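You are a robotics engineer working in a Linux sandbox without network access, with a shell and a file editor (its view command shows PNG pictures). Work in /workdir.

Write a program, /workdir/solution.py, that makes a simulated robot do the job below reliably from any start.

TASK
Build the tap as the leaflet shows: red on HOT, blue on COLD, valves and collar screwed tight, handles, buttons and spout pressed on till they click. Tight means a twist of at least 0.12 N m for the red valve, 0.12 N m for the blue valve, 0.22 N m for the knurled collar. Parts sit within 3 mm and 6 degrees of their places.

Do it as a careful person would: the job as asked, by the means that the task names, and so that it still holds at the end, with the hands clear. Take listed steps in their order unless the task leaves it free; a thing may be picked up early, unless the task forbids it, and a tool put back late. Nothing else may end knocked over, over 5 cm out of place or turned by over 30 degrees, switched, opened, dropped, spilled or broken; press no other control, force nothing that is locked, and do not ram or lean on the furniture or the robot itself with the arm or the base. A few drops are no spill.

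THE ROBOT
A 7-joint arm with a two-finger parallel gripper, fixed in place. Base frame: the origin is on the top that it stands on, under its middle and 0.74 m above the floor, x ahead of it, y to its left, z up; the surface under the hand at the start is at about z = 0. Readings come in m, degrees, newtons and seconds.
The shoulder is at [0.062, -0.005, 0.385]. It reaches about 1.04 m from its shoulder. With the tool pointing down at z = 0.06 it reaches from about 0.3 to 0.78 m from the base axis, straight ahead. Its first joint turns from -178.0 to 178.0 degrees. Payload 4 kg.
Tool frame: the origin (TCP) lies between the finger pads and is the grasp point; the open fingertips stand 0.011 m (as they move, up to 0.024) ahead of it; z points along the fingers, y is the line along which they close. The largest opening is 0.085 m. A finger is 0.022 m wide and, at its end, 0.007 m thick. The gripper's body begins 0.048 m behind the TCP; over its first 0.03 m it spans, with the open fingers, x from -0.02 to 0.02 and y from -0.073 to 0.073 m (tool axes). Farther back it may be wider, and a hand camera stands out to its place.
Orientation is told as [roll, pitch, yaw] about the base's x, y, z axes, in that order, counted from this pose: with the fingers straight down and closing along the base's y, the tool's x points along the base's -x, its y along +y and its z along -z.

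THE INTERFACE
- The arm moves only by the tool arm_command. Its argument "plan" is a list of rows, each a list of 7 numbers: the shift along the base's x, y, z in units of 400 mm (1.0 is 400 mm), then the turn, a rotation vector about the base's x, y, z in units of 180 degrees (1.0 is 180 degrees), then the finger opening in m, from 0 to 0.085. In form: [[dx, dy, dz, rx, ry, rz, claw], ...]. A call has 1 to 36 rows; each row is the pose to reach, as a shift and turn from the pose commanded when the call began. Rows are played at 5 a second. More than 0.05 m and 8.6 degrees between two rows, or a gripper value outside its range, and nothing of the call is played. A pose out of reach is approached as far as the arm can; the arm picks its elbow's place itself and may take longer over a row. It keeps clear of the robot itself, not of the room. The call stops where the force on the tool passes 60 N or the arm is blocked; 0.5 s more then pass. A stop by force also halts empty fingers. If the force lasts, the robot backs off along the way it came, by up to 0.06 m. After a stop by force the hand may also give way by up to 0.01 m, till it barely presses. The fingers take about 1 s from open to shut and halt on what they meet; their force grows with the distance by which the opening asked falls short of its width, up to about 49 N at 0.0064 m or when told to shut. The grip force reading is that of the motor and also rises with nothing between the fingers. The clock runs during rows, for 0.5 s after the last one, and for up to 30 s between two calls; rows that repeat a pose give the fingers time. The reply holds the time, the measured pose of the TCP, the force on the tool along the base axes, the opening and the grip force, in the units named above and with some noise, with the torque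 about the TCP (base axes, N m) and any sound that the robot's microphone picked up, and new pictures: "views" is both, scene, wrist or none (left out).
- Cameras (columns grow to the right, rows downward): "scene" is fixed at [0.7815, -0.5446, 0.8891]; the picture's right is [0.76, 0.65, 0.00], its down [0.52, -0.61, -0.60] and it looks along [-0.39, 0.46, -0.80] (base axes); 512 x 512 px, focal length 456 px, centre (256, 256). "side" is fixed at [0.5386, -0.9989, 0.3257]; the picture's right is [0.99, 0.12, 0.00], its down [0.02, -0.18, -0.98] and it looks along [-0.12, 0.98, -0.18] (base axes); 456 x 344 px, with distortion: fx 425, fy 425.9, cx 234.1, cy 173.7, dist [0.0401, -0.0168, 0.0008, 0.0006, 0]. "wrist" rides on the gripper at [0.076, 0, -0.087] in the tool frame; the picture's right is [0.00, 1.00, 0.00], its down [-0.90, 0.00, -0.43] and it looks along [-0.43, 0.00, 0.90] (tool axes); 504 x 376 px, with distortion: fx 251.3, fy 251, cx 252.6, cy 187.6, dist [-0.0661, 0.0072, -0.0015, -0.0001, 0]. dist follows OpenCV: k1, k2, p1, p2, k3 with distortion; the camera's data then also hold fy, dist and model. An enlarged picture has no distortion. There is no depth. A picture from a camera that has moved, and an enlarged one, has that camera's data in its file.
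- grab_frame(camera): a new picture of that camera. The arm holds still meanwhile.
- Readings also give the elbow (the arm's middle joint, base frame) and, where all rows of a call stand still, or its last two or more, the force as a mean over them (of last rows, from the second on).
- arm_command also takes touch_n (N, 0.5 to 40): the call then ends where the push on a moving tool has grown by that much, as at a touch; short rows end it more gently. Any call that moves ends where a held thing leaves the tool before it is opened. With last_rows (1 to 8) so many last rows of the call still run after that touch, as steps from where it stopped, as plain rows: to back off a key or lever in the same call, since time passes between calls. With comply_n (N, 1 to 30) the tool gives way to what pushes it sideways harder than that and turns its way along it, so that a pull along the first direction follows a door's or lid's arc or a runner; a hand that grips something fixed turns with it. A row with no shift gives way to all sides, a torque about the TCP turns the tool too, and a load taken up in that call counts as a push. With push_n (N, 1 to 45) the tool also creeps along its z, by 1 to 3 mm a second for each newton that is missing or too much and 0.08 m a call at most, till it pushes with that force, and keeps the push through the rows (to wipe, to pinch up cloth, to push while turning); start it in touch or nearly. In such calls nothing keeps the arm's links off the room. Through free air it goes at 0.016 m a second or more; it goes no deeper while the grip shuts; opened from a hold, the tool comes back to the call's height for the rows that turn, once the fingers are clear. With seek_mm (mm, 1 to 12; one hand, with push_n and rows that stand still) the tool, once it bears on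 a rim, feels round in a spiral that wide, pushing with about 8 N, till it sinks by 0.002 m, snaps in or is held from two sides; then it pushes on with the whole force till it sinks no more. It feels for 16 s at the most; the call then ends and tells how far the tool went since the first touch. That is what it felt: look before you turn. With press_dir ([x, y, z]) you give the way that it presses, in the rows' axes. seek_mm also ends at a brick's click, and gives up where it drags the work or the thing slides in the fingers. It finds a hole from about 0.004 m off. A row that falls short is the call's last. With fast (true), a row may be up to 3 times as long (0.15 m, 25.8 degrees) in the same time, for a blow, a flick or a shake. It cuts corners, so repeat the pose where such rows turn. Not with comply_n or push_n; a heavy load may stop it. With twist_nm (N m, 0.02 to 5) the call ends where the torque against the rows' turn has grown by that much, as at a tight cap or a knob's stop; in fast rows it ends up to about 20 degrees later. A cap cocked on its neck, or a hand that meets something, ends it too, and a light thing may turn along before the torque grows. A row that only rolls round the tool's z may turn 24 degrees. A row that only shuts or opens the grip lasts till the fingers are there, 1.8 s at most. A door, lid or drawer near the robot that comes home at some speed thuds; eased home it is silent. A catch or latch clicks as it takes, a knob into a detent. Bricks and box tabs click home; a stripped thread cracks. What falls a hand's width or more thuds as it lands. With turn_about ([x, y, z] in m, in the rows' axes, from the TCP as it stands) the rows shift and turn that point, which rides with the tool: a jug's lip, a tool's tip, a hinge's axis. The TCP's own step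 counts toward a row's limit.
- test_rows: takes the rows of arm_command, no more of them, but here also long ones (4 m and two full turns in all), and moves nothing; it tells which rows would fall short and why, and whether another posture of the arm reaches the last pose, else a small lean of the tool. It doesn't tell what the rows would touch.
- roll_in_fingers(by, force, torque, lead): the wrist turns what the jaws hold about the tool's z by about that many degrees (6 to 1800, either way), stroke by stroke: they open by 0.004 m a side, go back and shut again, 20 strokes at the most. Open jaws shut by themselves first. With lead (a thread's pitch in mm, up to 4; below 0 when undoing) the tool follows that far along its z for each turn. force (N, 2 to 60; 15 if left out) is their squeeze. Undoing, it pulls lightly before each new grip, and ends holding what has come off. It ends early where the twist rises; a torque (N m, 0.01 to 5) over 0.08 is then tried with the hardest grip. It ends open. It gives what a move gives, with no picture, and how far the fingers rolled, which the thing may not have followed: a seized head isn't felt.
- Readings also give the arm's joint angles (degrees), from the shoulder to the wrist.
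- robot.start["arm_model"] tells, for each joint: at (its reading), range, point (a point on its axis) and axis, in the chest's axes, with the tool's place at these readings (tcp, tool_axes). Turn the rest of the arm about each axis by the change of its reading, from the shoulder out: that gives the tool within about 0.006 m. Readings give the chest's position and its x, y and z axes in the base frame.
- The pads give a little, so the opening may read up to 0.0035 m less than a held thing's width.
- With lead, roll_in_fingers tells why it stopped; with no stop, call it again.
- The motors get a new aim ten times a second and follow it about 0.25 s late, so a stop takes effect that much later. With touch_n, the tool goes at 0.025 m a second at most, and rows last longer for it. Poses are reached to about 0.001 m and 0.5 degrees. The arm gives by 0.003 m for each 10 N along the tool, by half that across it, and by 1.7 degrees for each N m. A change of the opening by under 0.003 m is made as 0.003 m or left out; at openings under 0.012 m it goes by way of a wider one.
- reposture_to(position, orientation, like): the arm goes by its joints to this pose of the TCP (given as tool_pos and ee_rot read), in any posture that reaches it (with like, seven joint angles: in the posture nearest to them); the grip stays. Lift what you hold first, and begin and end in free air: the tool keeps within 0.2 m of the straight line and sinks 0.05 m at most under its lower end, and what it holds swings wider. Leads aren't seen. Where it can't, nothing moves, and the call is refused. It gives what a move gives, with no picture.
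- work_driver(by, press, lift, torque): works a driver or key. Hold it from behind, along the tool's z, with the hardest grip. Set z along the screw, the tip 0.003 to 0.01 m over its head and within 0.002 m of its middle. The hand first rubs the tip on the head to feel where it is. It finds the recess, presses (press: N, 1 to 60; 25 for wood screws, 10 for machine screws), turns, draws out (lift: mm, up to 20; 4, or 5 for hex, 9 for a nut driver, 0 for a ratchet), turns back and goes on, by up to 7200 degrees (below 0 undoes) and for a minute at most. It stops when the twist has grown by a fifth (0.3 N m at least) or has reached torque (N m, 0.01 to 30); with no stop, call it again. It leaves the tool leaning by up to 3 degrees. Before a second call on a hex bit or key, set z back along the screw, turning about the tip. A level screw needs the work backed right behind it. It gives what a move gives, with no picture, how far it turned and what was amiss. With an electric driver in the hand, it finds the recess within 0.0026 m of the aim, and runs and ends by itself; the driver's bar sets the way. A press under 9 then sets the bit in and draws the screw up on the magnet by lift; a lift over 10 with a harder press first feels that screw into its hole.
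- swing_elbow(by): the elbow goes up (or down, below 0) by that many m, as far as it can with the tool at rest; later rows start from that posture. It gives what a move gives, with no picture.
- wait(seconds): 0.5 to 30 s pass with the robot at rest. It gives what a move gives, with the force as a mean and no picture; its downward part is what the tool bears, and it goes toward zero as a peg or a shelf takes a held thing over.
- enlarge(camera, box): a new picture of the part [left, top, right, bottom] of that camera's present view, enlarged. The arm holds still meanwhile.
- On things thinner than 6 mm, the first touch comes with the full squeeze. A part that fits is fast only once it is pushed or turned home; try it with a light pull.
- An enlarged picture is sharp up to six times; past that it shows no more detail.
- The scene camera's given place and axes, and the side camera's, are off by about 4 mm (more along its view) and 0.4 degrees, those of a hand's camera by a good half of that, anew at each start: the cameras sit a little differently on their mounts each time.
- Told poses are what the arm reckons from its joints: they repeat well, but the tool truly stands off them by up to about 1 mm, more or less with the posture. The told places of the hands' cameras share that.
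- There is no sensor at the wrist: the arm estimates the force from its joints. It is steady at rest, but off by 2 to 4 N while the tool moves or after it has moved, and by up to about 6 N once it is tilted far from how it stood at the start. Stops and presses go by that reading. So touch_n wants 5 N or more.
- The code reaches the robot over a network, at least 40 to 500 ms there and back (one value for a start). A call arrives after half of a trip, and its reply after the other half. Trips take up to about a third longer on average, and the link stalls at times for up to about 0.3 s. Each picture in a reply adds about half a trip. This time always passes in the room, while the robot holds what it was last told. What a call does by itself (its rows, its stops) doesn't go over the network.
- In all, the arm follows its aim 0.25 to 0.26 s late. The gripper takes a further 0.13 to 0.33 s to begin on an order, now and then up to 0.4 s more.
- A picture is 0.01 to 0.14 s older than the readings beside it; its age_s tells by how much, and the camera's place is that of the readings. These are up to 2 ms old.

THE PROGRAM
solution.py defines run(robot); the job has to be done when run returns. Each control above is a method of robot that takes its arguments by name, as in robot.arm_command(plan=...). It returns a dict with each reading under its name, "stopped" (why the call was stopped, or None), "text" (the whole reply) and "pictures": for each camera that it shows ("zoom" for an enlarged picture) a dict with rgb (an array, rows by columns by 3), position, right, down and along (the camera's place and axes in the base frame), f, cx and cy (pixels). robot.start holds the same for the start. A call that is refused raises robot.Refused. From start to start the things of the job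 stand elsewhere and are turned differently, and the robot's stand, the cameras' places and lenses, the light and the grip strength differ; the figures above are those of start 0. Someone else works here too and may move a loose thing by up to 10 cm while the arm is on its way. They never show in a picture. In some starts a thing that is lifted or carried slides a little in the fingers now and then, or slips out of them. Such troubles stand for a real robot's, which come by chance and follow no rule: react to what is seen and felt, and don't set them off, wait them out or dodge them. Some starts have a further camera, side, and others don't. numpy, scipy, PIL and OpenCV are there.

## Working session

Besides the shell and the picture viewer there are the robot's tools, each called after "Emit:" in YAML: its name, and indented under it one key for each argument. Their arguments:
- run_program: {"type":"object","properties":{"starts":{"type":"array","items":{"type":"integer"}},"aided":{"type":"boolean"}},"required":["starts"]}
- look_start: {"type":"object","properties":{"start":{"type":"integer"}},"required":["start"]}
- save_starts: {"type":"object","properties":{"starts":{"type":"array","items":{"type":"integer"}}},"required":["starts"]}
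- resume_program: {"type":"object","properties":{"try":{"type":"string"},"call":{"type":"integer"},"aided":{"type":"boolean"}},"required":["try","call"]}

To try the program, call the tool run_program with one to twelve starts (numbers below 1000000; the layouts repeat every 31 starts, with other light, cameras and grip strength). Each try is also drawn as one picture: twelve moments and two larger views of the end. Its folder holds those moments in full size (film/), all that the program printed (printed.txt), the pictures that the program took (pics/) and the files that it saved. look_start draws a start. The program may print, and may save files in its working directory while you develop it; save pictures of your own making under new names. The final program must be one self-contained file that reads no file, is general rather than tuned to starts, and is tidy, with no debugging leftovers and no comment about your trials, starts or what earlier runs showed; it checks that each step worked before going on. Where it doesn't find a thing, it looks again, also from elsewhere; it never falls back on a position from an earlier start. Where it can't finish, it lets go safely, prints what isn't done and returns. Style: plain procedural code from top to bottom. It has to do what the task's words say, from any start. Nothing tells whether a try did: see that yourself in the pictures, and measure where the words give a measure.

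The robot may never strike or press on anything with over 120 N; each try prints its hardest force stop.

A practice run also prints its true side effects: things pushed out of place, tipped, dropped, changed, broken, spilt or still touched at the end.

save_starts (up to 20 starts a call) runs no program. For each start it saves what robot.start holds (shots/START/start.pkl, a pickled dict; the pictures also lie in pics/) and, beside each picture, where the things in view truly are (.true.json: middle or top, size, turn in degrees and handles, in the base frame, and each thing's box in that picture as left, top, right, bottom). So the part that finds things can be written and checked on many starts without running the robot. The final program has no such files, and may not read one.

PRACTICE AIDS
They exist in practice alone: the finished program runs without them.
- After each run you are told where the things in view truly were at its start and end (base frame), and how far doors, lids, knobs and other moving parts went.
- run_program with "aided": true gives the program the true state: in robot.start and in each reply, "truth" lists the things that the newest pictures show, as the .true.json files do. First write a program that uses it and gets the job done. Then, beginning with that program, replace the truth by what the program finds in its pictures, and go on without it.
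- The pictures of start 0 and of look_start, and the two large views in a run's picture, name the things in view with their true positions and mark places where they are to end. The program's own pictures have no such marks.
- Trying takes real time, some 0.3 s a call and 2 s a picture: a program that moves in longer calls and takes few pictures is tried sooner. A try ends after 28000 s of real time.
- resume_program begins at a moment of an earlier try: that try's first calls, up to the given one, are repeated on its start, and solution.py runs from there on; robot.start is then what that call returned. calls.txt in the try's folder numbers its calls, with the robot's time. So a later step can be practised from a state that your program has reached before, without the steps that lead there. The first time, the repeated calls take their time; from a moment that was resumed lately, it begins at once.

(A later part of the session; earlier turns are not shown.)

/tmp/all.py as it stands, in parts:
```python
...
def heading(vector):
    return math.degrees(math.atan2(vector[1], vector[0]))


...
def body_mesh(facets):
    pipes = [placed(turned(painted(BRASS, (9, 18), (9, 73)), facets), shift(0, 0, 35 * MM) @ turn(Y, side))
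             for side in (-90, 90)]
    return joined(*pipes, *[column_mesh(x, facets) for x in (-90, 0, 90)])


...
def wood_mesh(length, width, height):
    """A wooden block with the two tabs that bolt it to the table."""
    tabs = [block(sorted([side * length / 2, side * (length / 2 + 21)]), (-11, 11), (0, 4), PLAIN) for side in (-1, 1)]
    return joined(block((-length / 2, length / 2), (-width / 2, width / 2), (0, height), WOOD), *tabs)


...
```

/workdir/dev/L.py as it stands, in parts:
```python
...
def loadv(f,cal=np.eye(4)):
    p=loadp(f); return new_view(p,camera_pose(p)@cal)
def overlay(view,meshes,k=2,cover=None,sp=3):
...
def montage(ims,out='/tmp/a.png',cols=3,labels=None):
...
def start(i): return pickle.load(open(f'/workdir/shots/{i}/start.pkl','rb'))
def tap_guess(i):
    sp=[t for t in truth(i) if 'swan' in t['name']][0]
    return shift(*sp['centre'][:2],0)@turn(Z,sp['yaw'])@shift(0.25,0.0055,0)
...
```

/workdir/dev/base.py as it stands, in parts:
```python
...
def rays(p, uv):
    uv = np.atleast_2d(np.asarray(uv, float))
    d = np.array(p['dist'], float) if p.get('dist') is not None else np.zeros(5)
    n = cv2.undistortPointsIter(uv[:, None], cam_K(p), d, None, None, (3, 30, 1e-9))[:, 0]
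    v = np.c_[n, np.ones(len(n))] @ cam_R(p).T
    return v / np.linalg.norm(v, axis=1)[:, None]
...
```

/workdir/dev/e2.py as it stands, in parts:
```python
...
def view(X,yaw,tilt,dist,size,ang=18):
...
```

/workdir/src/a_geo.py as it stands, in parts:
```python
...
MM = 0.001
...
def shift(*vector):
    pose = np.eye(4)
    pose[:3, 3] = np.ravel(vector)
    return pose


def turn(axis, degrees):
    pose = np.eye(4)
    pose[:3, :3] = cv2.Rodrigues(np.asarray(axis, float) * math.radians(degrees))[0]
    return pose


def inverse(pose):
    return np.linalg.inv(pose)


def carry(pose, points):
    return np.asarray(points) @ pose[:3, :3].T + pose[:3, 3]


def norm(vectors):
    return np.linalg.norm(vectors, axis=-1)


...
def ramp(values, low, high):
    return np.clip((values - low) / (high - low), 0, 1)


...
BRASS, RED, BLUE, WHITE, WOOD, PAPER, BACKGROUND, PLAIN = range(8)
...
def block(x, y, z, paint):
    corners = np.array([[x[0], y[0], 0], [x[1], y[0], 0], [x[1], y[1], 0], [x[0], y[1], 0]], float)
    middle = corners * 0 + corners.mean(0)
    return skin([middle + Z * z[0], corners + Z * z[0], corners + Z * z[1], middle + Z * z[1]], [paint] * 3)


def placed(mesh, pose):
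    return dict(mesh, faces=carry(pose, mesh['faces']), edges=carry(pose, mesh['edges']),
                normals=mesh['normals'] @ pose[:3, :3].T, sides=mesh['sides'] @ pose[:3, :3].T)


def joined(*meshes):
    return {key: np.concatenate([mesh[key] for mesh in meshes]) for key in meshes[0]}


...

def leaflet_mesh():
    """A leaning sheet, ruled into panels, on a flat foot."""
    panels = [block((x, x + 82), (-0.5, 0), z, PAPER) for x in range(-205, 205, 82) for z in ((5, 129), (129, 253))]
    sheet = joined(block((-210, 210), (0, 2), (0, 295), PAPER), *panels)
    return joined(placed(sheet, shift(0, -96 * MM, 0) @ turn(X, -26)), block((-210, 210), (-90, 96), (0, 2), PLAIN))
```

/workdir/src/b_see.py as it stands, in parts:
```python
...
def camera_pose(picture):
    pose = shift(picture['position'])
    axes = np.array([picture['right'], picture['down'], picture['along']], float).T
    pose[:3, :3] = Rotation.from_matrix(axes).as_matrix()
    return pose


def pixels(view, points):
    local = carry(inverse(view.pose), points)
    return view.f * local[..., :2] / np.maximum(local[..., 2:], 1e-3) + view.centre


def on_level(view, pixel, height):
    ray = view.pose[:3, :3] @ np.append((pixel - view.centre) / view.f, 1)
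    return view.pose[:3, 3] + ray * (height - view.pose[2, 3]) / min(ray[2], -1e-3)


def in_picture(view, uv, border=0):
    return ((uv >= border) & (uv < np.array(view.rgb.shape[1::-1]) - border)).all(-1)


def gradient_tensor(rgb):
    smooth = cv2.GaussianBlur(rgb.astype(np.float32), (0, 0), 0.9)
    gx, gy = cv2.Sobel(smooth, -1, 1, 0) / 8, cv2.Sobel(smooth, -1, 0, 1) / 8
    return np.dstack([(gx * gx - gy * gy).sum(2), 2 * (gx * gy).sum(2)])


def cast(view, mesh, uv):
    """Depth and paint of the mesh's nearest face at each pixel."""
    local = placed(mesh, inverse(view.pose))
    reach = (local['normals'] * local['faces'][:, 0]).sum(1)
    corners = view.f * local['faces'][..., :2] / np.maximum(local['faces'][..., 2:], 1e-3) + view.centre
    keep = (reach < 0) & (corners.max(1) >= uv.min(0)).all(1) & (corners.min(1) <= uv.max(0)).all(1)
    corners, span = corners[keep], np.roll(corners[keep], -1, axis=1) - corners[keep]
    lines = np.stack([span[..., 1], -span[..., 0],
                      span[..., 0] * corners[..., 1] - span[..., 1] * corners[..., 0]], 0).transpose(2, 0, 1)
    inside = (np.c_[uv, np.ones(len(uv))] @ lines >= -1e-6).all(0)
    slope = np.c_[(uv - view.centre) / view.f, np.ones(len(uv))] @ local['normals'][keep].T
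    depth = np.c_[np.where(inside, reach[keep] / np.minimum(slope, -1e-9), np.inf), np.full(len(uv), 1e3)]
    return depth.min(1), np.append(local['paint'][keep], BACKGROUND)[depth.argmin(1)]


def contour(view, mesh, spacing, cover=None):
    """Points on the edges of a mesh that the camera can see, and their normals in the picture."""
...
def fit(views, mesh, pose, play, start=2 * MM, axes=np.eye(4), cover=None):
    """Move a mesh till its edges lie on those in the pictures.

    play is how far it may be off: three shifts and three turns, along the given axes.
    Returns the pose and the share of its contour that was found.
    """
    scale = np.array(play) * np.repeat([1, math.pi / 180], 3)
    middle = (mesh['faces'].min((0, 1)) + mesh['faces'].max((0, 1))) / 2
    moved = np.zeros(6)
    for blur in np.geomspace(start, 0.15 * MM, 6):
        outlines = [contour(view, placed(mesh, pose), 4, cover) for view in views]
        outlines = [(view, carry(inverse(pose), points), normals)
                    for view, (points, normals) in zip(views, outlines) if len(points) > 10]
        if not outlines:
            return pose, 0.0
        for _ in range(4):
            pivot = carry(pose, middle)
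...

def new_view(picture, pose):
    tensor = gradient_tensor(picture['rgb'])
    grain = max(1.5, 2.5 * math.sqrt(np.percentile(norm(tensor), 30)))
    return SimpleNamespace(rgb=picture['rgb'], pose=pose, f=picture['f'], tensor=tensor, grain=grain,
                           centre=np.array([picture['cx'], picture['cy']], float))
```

View /tmp/a.png

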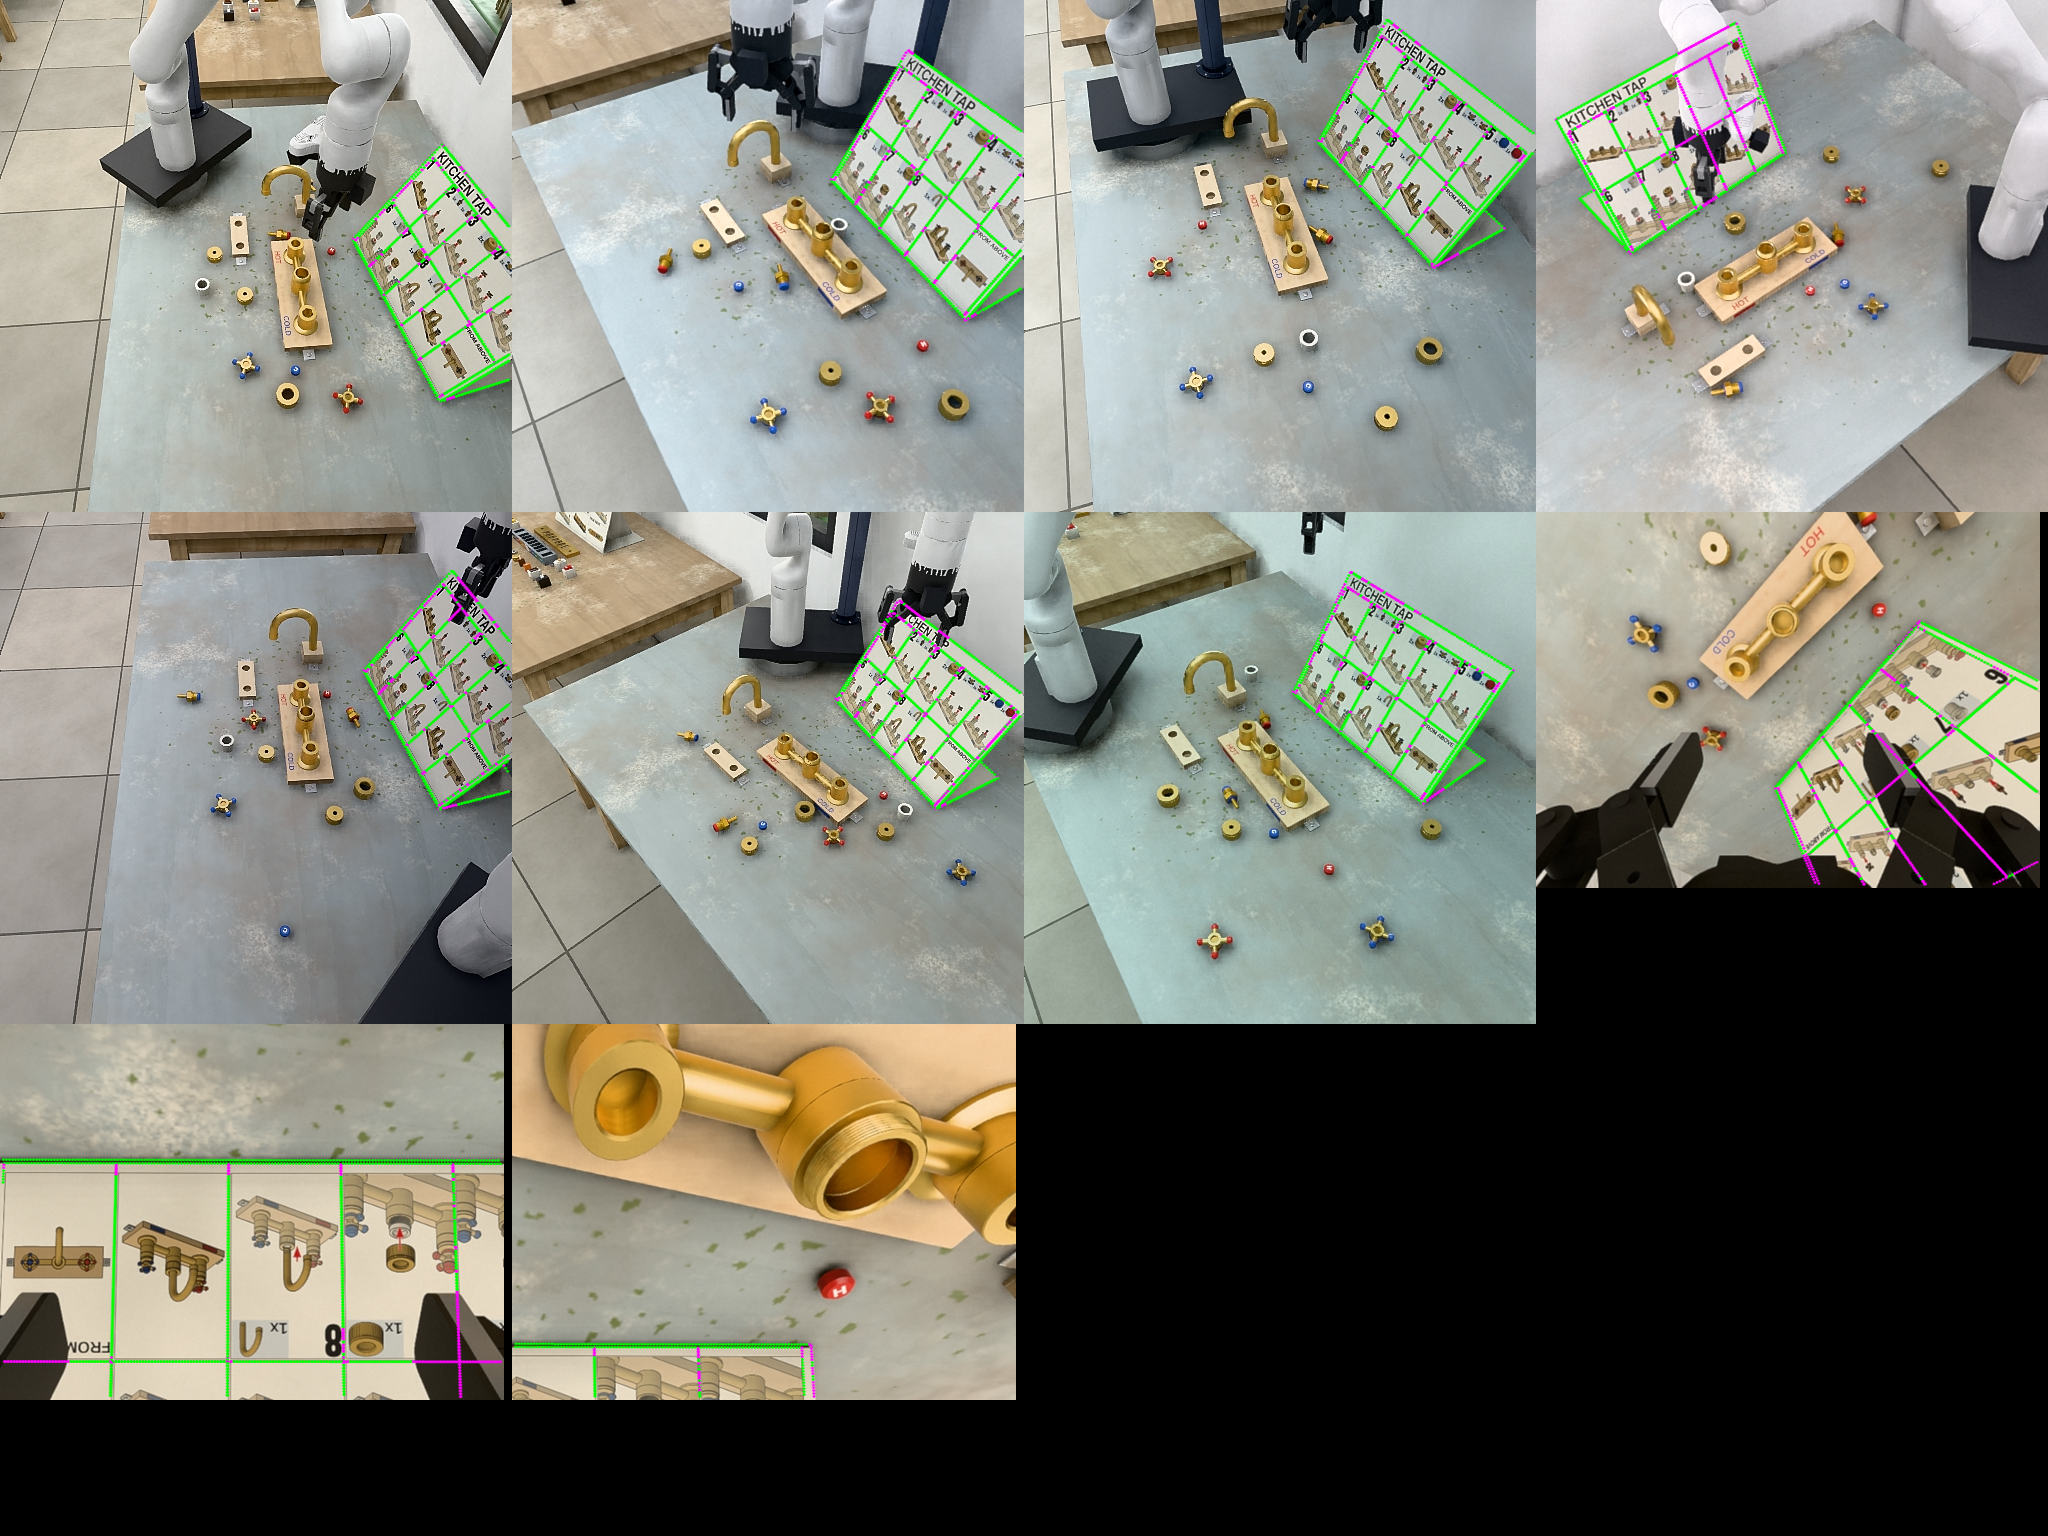

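```bash
cd /workdir; python - <<'E'
s=open('src/a_geo.py').read()
i=s.index('def leaflet_mesh(')
s=s[:i]+'''def leaflet_mesh():
    """A leaning sheet, ruled into panels, on a flat foot."""
    panels = [block((x, x + 81), (-0.5, 0), z, PAPER) for x in np.arange(-202.5, 200, 81) for z in ((9, 141), (141, 273))]
    sheet = joined(block((-210, 210), (0, 2), (0, 304), PAPER), *panels)
    return joined(placed(sheet, shift(0, -96 * MM, 0) @ turn(X, -30)), block((-210, 210), (-90, 96), (0, 2), PLAIN))


def middle_of(mesh):
    return (mesh['faces'].min((0, 1)) + mesh['faces'].max((0, 1))) / 2
'''
open('src/a_geo.py','w').write(s)
s=open('src/b_see.py').read()
s=s.replace("    middle = (mesh['faces'].min((0, 1)) + mesh['faces'].max((0, 1))) / 2\n","    middle = middle_of(mesh)\n")
i=s.index('def new_view(')
s=s[:i]+'''def new_view(picture, pose, grey):
    tensor = gradient_tensor(picture['rgb'])
    grain = max(1.5, 2.5 * math.sqrt(np.percentile(norm(tensor), 30)))
    return SimpleNamespace(rgb=picture['rgb'], pose=pose, f=picture['f'], tensor=tensor, grain=grain, grey=grey,
                           centre=np.array([picture['cx'], picture['cy']], float), layers={},
                           clear=np.ones(tensor.shape[:2], np.float32))


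def common_colour(rgb):
    return np.median(np.log(rgb[rgb.max(2) > 70] + 12.0), axis=0)


def hide(view, mesh, border):
    """Mark what a mesh covers in the picture, and so many pixels round it, as telling nothing."""
    local = placed(mesh, inverse(view.pose))
    front = ((local['normals'] * local['faces'][:, 0]).sum(1) < 0) & (local['faces'][..., 2] > 0.01).all(1)
    covered = np.zeros(view.clear.shape, np.uint8)
    for corners in np.round(8 * pixels(view, mesh['faces'][front]) - 4).astype(np.int32):
        cv2.fillConvexPoly(covered, corners, 1, shift=3)
    view.clear[cv2.dilate(covered, None, iterations=border) > 0] = 0


def evidence(rgb, grey):
    """Layers from -1 to 1: for each paint how far a pixel speaks for it, then the direction of edges."""
    r, g, b = np.moveaxis(np.log(rgb.astype(np.float32) + 12) - grey, 2, 0)
    lit = ramp(np.maximum(r, b), -1.6, -1.2)
    red, blue = lit * ramp(r - 1.25 * g + 0.25 * b, 0.25, 0.5), lit * ramp(b - r, 0.35, 0.7)
    warm = lit * ramp(r - b, 0.1, 0.3) * ramp(r - g, -0.03, 0.03) * (1 - red)
    gold = warm * ramp(g - b, 0.25, 0.5)
    white = ramp(g - cv2.blur(g, (25, 25)), -0.03, 0.12) * (1 - warm)
    tensor = gradient_tensor(rgb)
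    strength = np.sqrt(norm(tensor))
    edges = tensor * (ramp(strength, 2, 10) / (strength ** 2 + 1e-6))[..., None]
    printed = ramp(cv2.blur(ramp(strength, 3, 8), (7, 7)), 0.2, 0.6) * (1 - gold)
    paints = [warm + gold, 2 * red, 2 * blue, 2 * white, 2 * warm - gold, 2 * printed,
              np.maximum(2 - warm - gold - 2 * red - 2 * blue, 0), 1 + 0 * g]
    return np.dstack([np.dstack(paints) - 1, edges]).astype(np.float32)


def layers_at(view, point, step):
    """The picture's evidence at about one pixel for each step at that point, and its scale."""
    scale = min(1.0, 2 ** (round(2 * math.log2(norm(point - view.pose[:3, 3]) / (view.f * step))) / 2))
    if scale not in view.layers:
        view.layers[scale] = evidence(cv2.resize(view.rgb, None, fx=scale, fy=scale, interpolation=cv2.INTER_AREA),
                                      view.grey)
    clear = cv2.resize(view.clear, None, fx=scale, fy=scale, interpolation=cv2.INTER_AREA)
    return np.pad(view.layers[scale] * clear[..., None], ((1, 1), (1, 1), (0, 0))), scale


def paint_samples(view, mesh, count, cover=None):
    """Points spread over what the camera sees of a mesh and just round it, with their paints."""
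    corners = pixels(view, mesh['faces'].reshape(-1, 3))
    low, high = corners.min(0), corners.max(0)
    spacing = math.sqrt((high - low).prod() / count)
    grid = np.stack(np.meshgrid(*[np.arange(a - 1.5 * spacing, b + 2 * spacing, spacing)
                                  for a, b in zip(low, high)]), axis=-1)
    uv = grid.reshape(-1, 2)
    depth, paints = cast(view, mesh, uv)
    on = paints != BACKGROUND
    keep = cv2.dilate(on.reshape(grid.shape[:2]).astype(np.uint8), None, iterations=2).ravel() > 0
    depth[~on] = depth[on].max(initial=0.01)
    if cover:
        keep &= cast(view, cover, uv)[0] > depth
    keep &= paints != PLAIN
    return carry(view.pose, np.c_[(uv - view.centre) / view.f, np.ones(len(uv))] * depth[:, None])[keep], paints[keep]


def search(view, mesh, poses, step, reach):
    """Slide each pose over the table by up to reach; returns the score and pose of the best match."""
    layers, scale = layers_at(view, carry(poses[0], middle_of(mesh)), step)
    line = np.arange(-reach, reach + step / 2, step)
    slides = np.stack(np.meshgrid(line, line, 0), axis=-1).reshape(-1, 3)
    lens = np.array([[view.f * scale, 0, view.centre[0] * scale + 1], [0, view.f * scale, view.centre[1] * scale + 1],
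                     [0, 0, 1]]) @ view.pose[:3, :3].T
    best = (-1, poses[0])
    for pose in poses:
        shown = placed(mesh, pose)
        spots, paints = paint_samples(view, shown, 130)
        rim, normals = contour(view, shown, 2 / scale)
        if len(rim) < 8:
            continue
        points = np.concatenate([spots, rim]) - view.pose[:3, 3]
        u, v, w = (lens @ points.T).astype(np.float32)[..., None] + (lens @ slides.T).astype(np.float32)[:, None]
        cells = (np.clip(v / w, 0, len(layers) - 1).astype(int) * layers.shape[1]
                 + np.clip(u / w, 0, layers.shape[1] - 1).astype(int)) * layers.shape[2]
        weights = 1 / np.bincount(paints)[paints] / len(set(paints))
        colour = weights @ layers.take(cells[:len(spots)] + paints[:, None])
        nx, ny = normals.T
        edges = ((nx * nx - ny * ny) @ layers.take(cells[len(spots):] + 8)
                 + 2 * nx * ny @ layers.take(cells[len(spots):] + 9)) / len(rim)
        scores = (colour + edges) / 2
        if scores.max() > best[0]:
            best = (scores.max(), shift(slides[scores.argmax()]) @ pose)
    return best
'''
open('src/b_see.py','w').write(s)
s=open('dev/L.py').read()
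s=s.replace("return new_view(p,camera_pose(p)@cal)","return new_view(p,camera_pose(p)@cal,common_colour(p['rgb']))")
s+='''
def undist(p):
    if p.get('dist') is None: return p
    K=np.array([[p['f'],0,p['cx']-.5],[0,p.get('fy',p['f']),p['cy']-.5],[0,0,1]]); K2=K.copy(); K2[1,1]=p['f']
    return dict(p,rgb=cv2.undistort(p['rgb'],K,np.array(p['dist']),None,K2),dist=None)
def startv(i,cam):
    p=undist(start(i)['pictures'][cam]); return new_view(p,camera_pose(p),common_colour(p['rgb']))
def tap_true(i): return tap_guess(i)@shift(0,-0.0023,0)
'''
open('dev/L.py','w').write(s)
E
cd dev; cat > c2.py <<'E'
from L import *
ims=[]
for i,cam in ((2,'wrist'),(7,'wrist'),(8,'wrist'),(9,'scene'),(5,'scene')):
    v=startv(i,cam); L=evidence(v.rgb,v.grey)
    g=lambda k: ((L[...,k]+1)*127.5).clip(0,255).astype(np.uint8)
    L2,s=layers_at(v,tap_true(i)[:3,3],.008)
    ims+=[v.rgb,np.dstack([g(RED),g(BRASS),g(BLUE)]),np.dstack([g(WHITE),g(WOOD),g(WHITE)]),cv2.resize(((L2[...,[5,8,9]]+1)*127.5).astype(np.uint8),None,fx=1/s,fy=1/s,interpolation=0)[:512,:512]]
montage(ims,cols=4)
E
python c2.py
```

```text
(no output)
```

View /tmp/a.png

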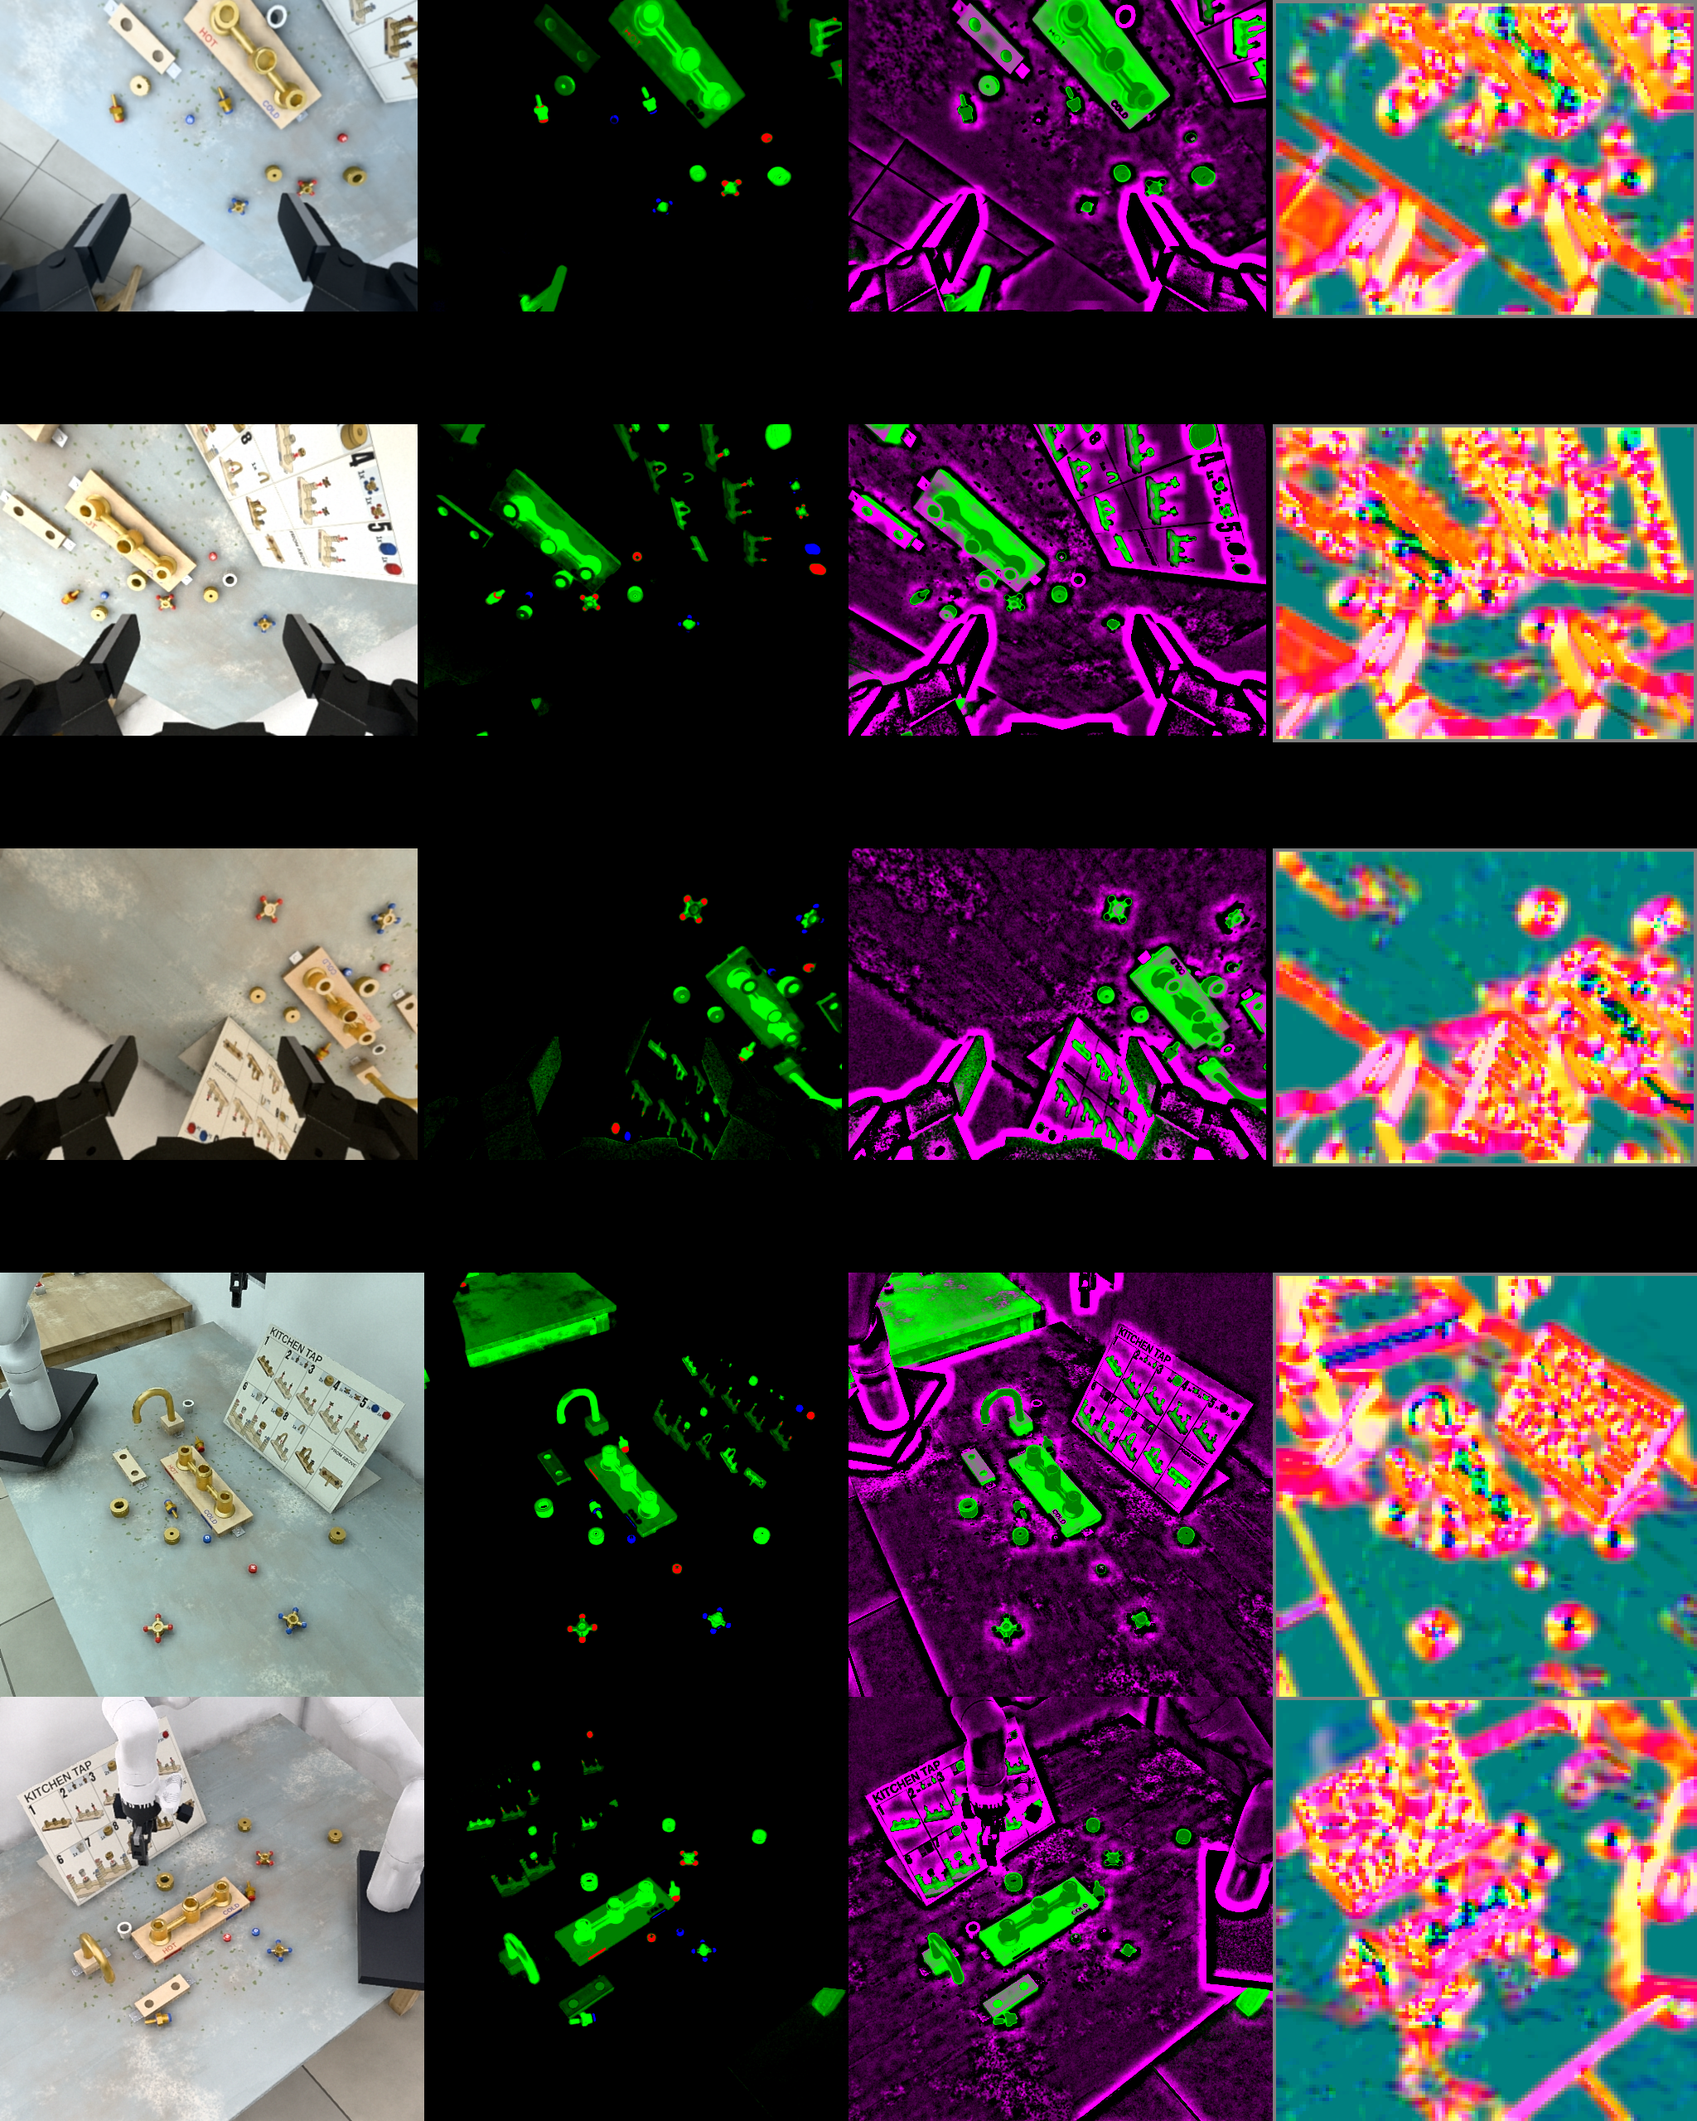

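```bash
cd /workdir; python - <<'E'
s=open('src/b_see.py').read()
s=s.replace("lit * ramp(r - 1.25 * g + 0.25 * b, 0.25, 0.5), lit * ramp(b - r, 0.35, 0.7)","lit * ramp(r - 1.25 * g + 0.25 * b, 0.2, 0.4), lit * ramp(b - r, 0.25, 0.55)")
s=s.replace("ramp(r - b, 0.1, 0.3)","ramp(r - b, 0.08, 0.24)")
s=s.replace('''def on_level(view, pixel, height):
    ray = view.pose[:3, :3] @ np.append((pixel - view.centre) / view.f, 1)
    return view.pose[:3, 3] + ray * (height - view.pose[2, 3]) / min(ray[2], -1e-3)
''','''def rays(view, uv):
    return np.c_[(uv - view.centre) / view.f, np.ones(len(uv))]


def on_level(view, uv, height):
    way = rays(view, uv) @ view.pose[:3, :3].T
    return view.pose[:3, 3] + way * (height - view.pose[2, 3]) / np.minimum(way[:, 2:], -1e-3)
''')
s=s.replace("np.c_[(uv - view.centre) / view.f, np.ones(len(uv))] @ local['normals'][keep].T","rays(view, uv) @ local['normals'][keep].T")
s=s.replace("np.c_[(uv - view.centre) / view.f, np.ones(len(uv))] * depth[:, None]","rays(view, uv) * depth[:, None]")
s+='''

def blobs(view, paint, height, step, spacing):
    """Places at that height, the strongest first, where the picture shows a paint."""
    layers, scale = layers_at(view, on_level(view, np.array([view.rgb.shape[1::-1]]) / 2, height)[0], step)
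    strength = cv2.GaussianBlur(np.maximum(layers[..., paint], 0), (0, 0), 1.5)
    rows, columns = np.nonzero(strength > 0.1)
    points = on_level(view, (np.c_[columns, rows] - 0.5) / scale, height)[np.argsort(-strength[rows, columns])]
    points, places = points[norm(points) < 1.15], []
    while len(points):
        places.append(points[0])
        points = points[norm(points - points[0]) > spacing]
    return places


def colour_match(view, mesh, cover=None):
    """From 0 to 1, how well the least fitting of a mesh's paints shows in the picture."""
    layers, scale = layers_at(view, middle_of(mesh), MM)
    spots, paints = paint_samples(view, mesh, 500, cover)
    uv = pixels(view, spots)
    seen = in_picture(view, uv, 1) & (paints != BACKGROUND)
    columns, rows = (uv[seen] * scale + 1).astype(int).T
    values, paints = layers[rows, columns, paints[seen]], paints[seen]
    return min([(1 + values[paints == p].mean()) / 2 for p in set(paints) if (paints == p).sum() > 5], default=0)
'''
open('src/b_see.py','w').write(s)
E
cd dev; cat > c3.py <<'E'
from L import *
import time
TR=joined(body_mesh(8),wood_mesh(280,100,20)); TF=joined(body_mesh(24),wood_mesh(280,100,20)); LM=leaflet_mesh()
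ims=[]
FLAT=[.01,.01,.002,.2,.2,3]
for i in range(16):
    v=startv(i,'scene'); t=time.time(); T=tap_true(i)
    B=blobs(v,BRASS,.045,.007,.09)
    res=sorted([search(v,TR,[shift(*b[:2],0)@turn(Z,a) for a in range(0,180,12)],.007,.07) for b in B[:12]],key=lambda r:-r[0])
    P,q=fit([v],TF,res[0][1],FLAT,start=.006); D=inverse(T)@P
    far=[r[0] for r in res if norm(r[1][:3,3]-T[:3,3])>.04]
    print(i,len(B),'tap %.2f false %.2f q %.2f c %.2f'%(res[0][0],max(far),q,colour_match(v,placed(TF,P))),D[:3,3],'%.1f'%heading(D[:,0]),'%.1fs'%(time.time()-t),end='  ')
    P=P if abs(heading(D[:,0]))<90 else P@turn(Z,180)
    t=time.time()
    hide(v,placed(TF,P),1)
    res=sorted([search(v,LM,[P@shift(x,y,0)@turn(Z,a) for a in range(-32,33,4)],.008,.1) for x in (-.1,.1) for y in (.2,.4)],key=lambda r:-r[0])
    r=search(v,LM,[res[0][1]@turn(Z,a) for a in np.arange(-6,6.1,1.5)],.004,.1)
    Q,q=fit([v],LM,r[1],FLAT,start=.004); D=inverse(T)@Q
    print('leaf',np.round([r[0] for r in res],2),'%.2f q %.2f'%(r[0],q),D[:3,3],'%.1f'%heading(D[:,0]),'%.1fs'%(time.time()-t))
    ims.append(overlay(v,[placed(TF,P),placed(LM,Q)],1))
montage(ims,cols=4)
E
python c3.py
```

```text
0 26 tap 0.64 false 0.33 q 0.69 c 0.89 [-0.0056  0.0016  0.0003] 179.8 0.9s  leaf [0.52 0.51 0.46 0.42] 0.59 q 0.74 [0.0387 0.294  0.0019] 11.7 0.7s
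1 19 tap 0.62 false 0.35 q 0.67 c 0.90 [ 0.0112  0.009  -0.0007] 0.1 0.8s  leaf [0.63 0.54 0.47 0.46] 0.65 q 0.75 [ 0.0735  0.292  -0.0035] 2.5 0.8s
2 22 tap 0.59 false 0.31 q 0.59 c 0.84 [ 0.0107 -0.0023 -0.0011] 0.0 0.8s  leaf [0.56 0.5  0.5  0.36] 0.57 q 0.68 [ 0.0494  0.2374 -0.0058] -0.1 0.6s
3 34 tap 0.51 false 0.30 q 0.69 c 0.83 [ 0.0071 -0.0003 -0.0006] 0.1 0.7s  leaf [0.68 0.59 0.56 0.55] 0.70 q 0.75 [-0.0204  0.3132 -0.0014] -0.7 0.5s
4 21 tap 0.68 false 0.20 q 0.74 c 0.93 [0.0021 0.0079 0.0003] -0.0 0.7s  leaf [0.64 0.63 0.55 0.51] 0.67 q 0.74 [-0.065   0.3139  0.0023] 15.0 0.6s
5 16 tap 0.61 false 0.20 q 0.61 c 0.92 [ 0.0073  0.0006 -0.0001] -179.9 0.7s  leaf [0.59 0.52 0.52 0.51] 0.66 q 0.51 [ 0.0146  0.3185 -0.0005] 4.6 0.6s
6 18 tap 0.61 false 0.17 q 0.73 c 0.87 [-0.0059  0.0061  0.0002] -0.3 0.6s  leaf [0.52 0.51 0.49 0.42] 0.50 q 0.18 [-0.1763  0.351  -0.    ] -40.0 0.7s
7 32 tap 0.58 false 0.35 q 0.65 c 0.85 [-0.0083 -0.0032 -0.0002] 0.0 0.7s  leaf [0.67 0.63 0.53 0.5 ] 0.65 q 0.66 [ 0.0632  0.297  -0.0007] -13.0 0.8s
8 17 tap 0.60 false 0.23 q 0.68 c 0.88 [-0.      0.0131  0.0006] -179.6 0.7s  leaf [0.61 0.55 0.5  0.47] 0.58 q 0.75 [-0.0615  0.3253  0.0025] -0.6 0.6s
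9 27 tap 0.62 false 0.31 q 0.71 c 0.90 [-0.0022 -0.007  -0.0004] 180.0 0.7s  leaf [0.64 0.55 0.55 0.53] 0.66 q 0.66 [ 0.0044  0.2908 -0.0032] 4.6 0.6s
10 16 tap 0.64 false 0.24 q 0.72 c 0.90 [-0.0028 -0.002  -0.0005] -0.1 0.7s  leaf [0.57 0.56 0.51 0.37] 0.63 q 0.71 [ 0.031   0.2711 -0.0024] -4.0 0.6s
11 32 tap 0.61 false 0.29 q 0.65 c 0.91 [ 0.0004 -0.0057  0.    ] -0.1 0.7s  leaf [0.59 0.57 0.57 0.49] 0.63 q 0.65 [-0.0336  0.291  -0.0009] 8.5 0.8s
12 20 tap 0.61 false 0.30 q 0.67 c 0.88 [ 0.0082 -0.0047 -0.0011] -0.0 0.7s  leaf [0.6  0.51 0.46 0.46] 0.61 q 0.72 [ 0.0827  0.2725 -0.0042] -2.7 0.6s
13 17 tap 0.61 false 0.37 q 0.65 c 0.91 [-0.01   -0.003  -0.0003] -0.3 0.7s  leaf [0.56 0.45 0.45 0.44] 0.58 q 0.67 [-0.0654  0.2764 -0.0016] 12.0 0.8s
14 21 tap 0.63 false 0.30 q 0.64 c 0.91 [ 0.003  -0.0039 -0.0002] 0.4 0.7s  leaf [0.7  0.61 0.55 0.53] 0.72 q 0.76 [ 0.0371  0.2799 -0.    ] -2.0 0.6s
15 31 tap 0.53 false 0.33 q 0.69 c 0.85 [-0.      0.0055 -0.0001] 0.3 0.7s  leaf [0.53 0.52 0.51 0.48] 0.61 q 0.74 [ 0.0315  0.3215 -0.0014] -11.7 0.5s
```

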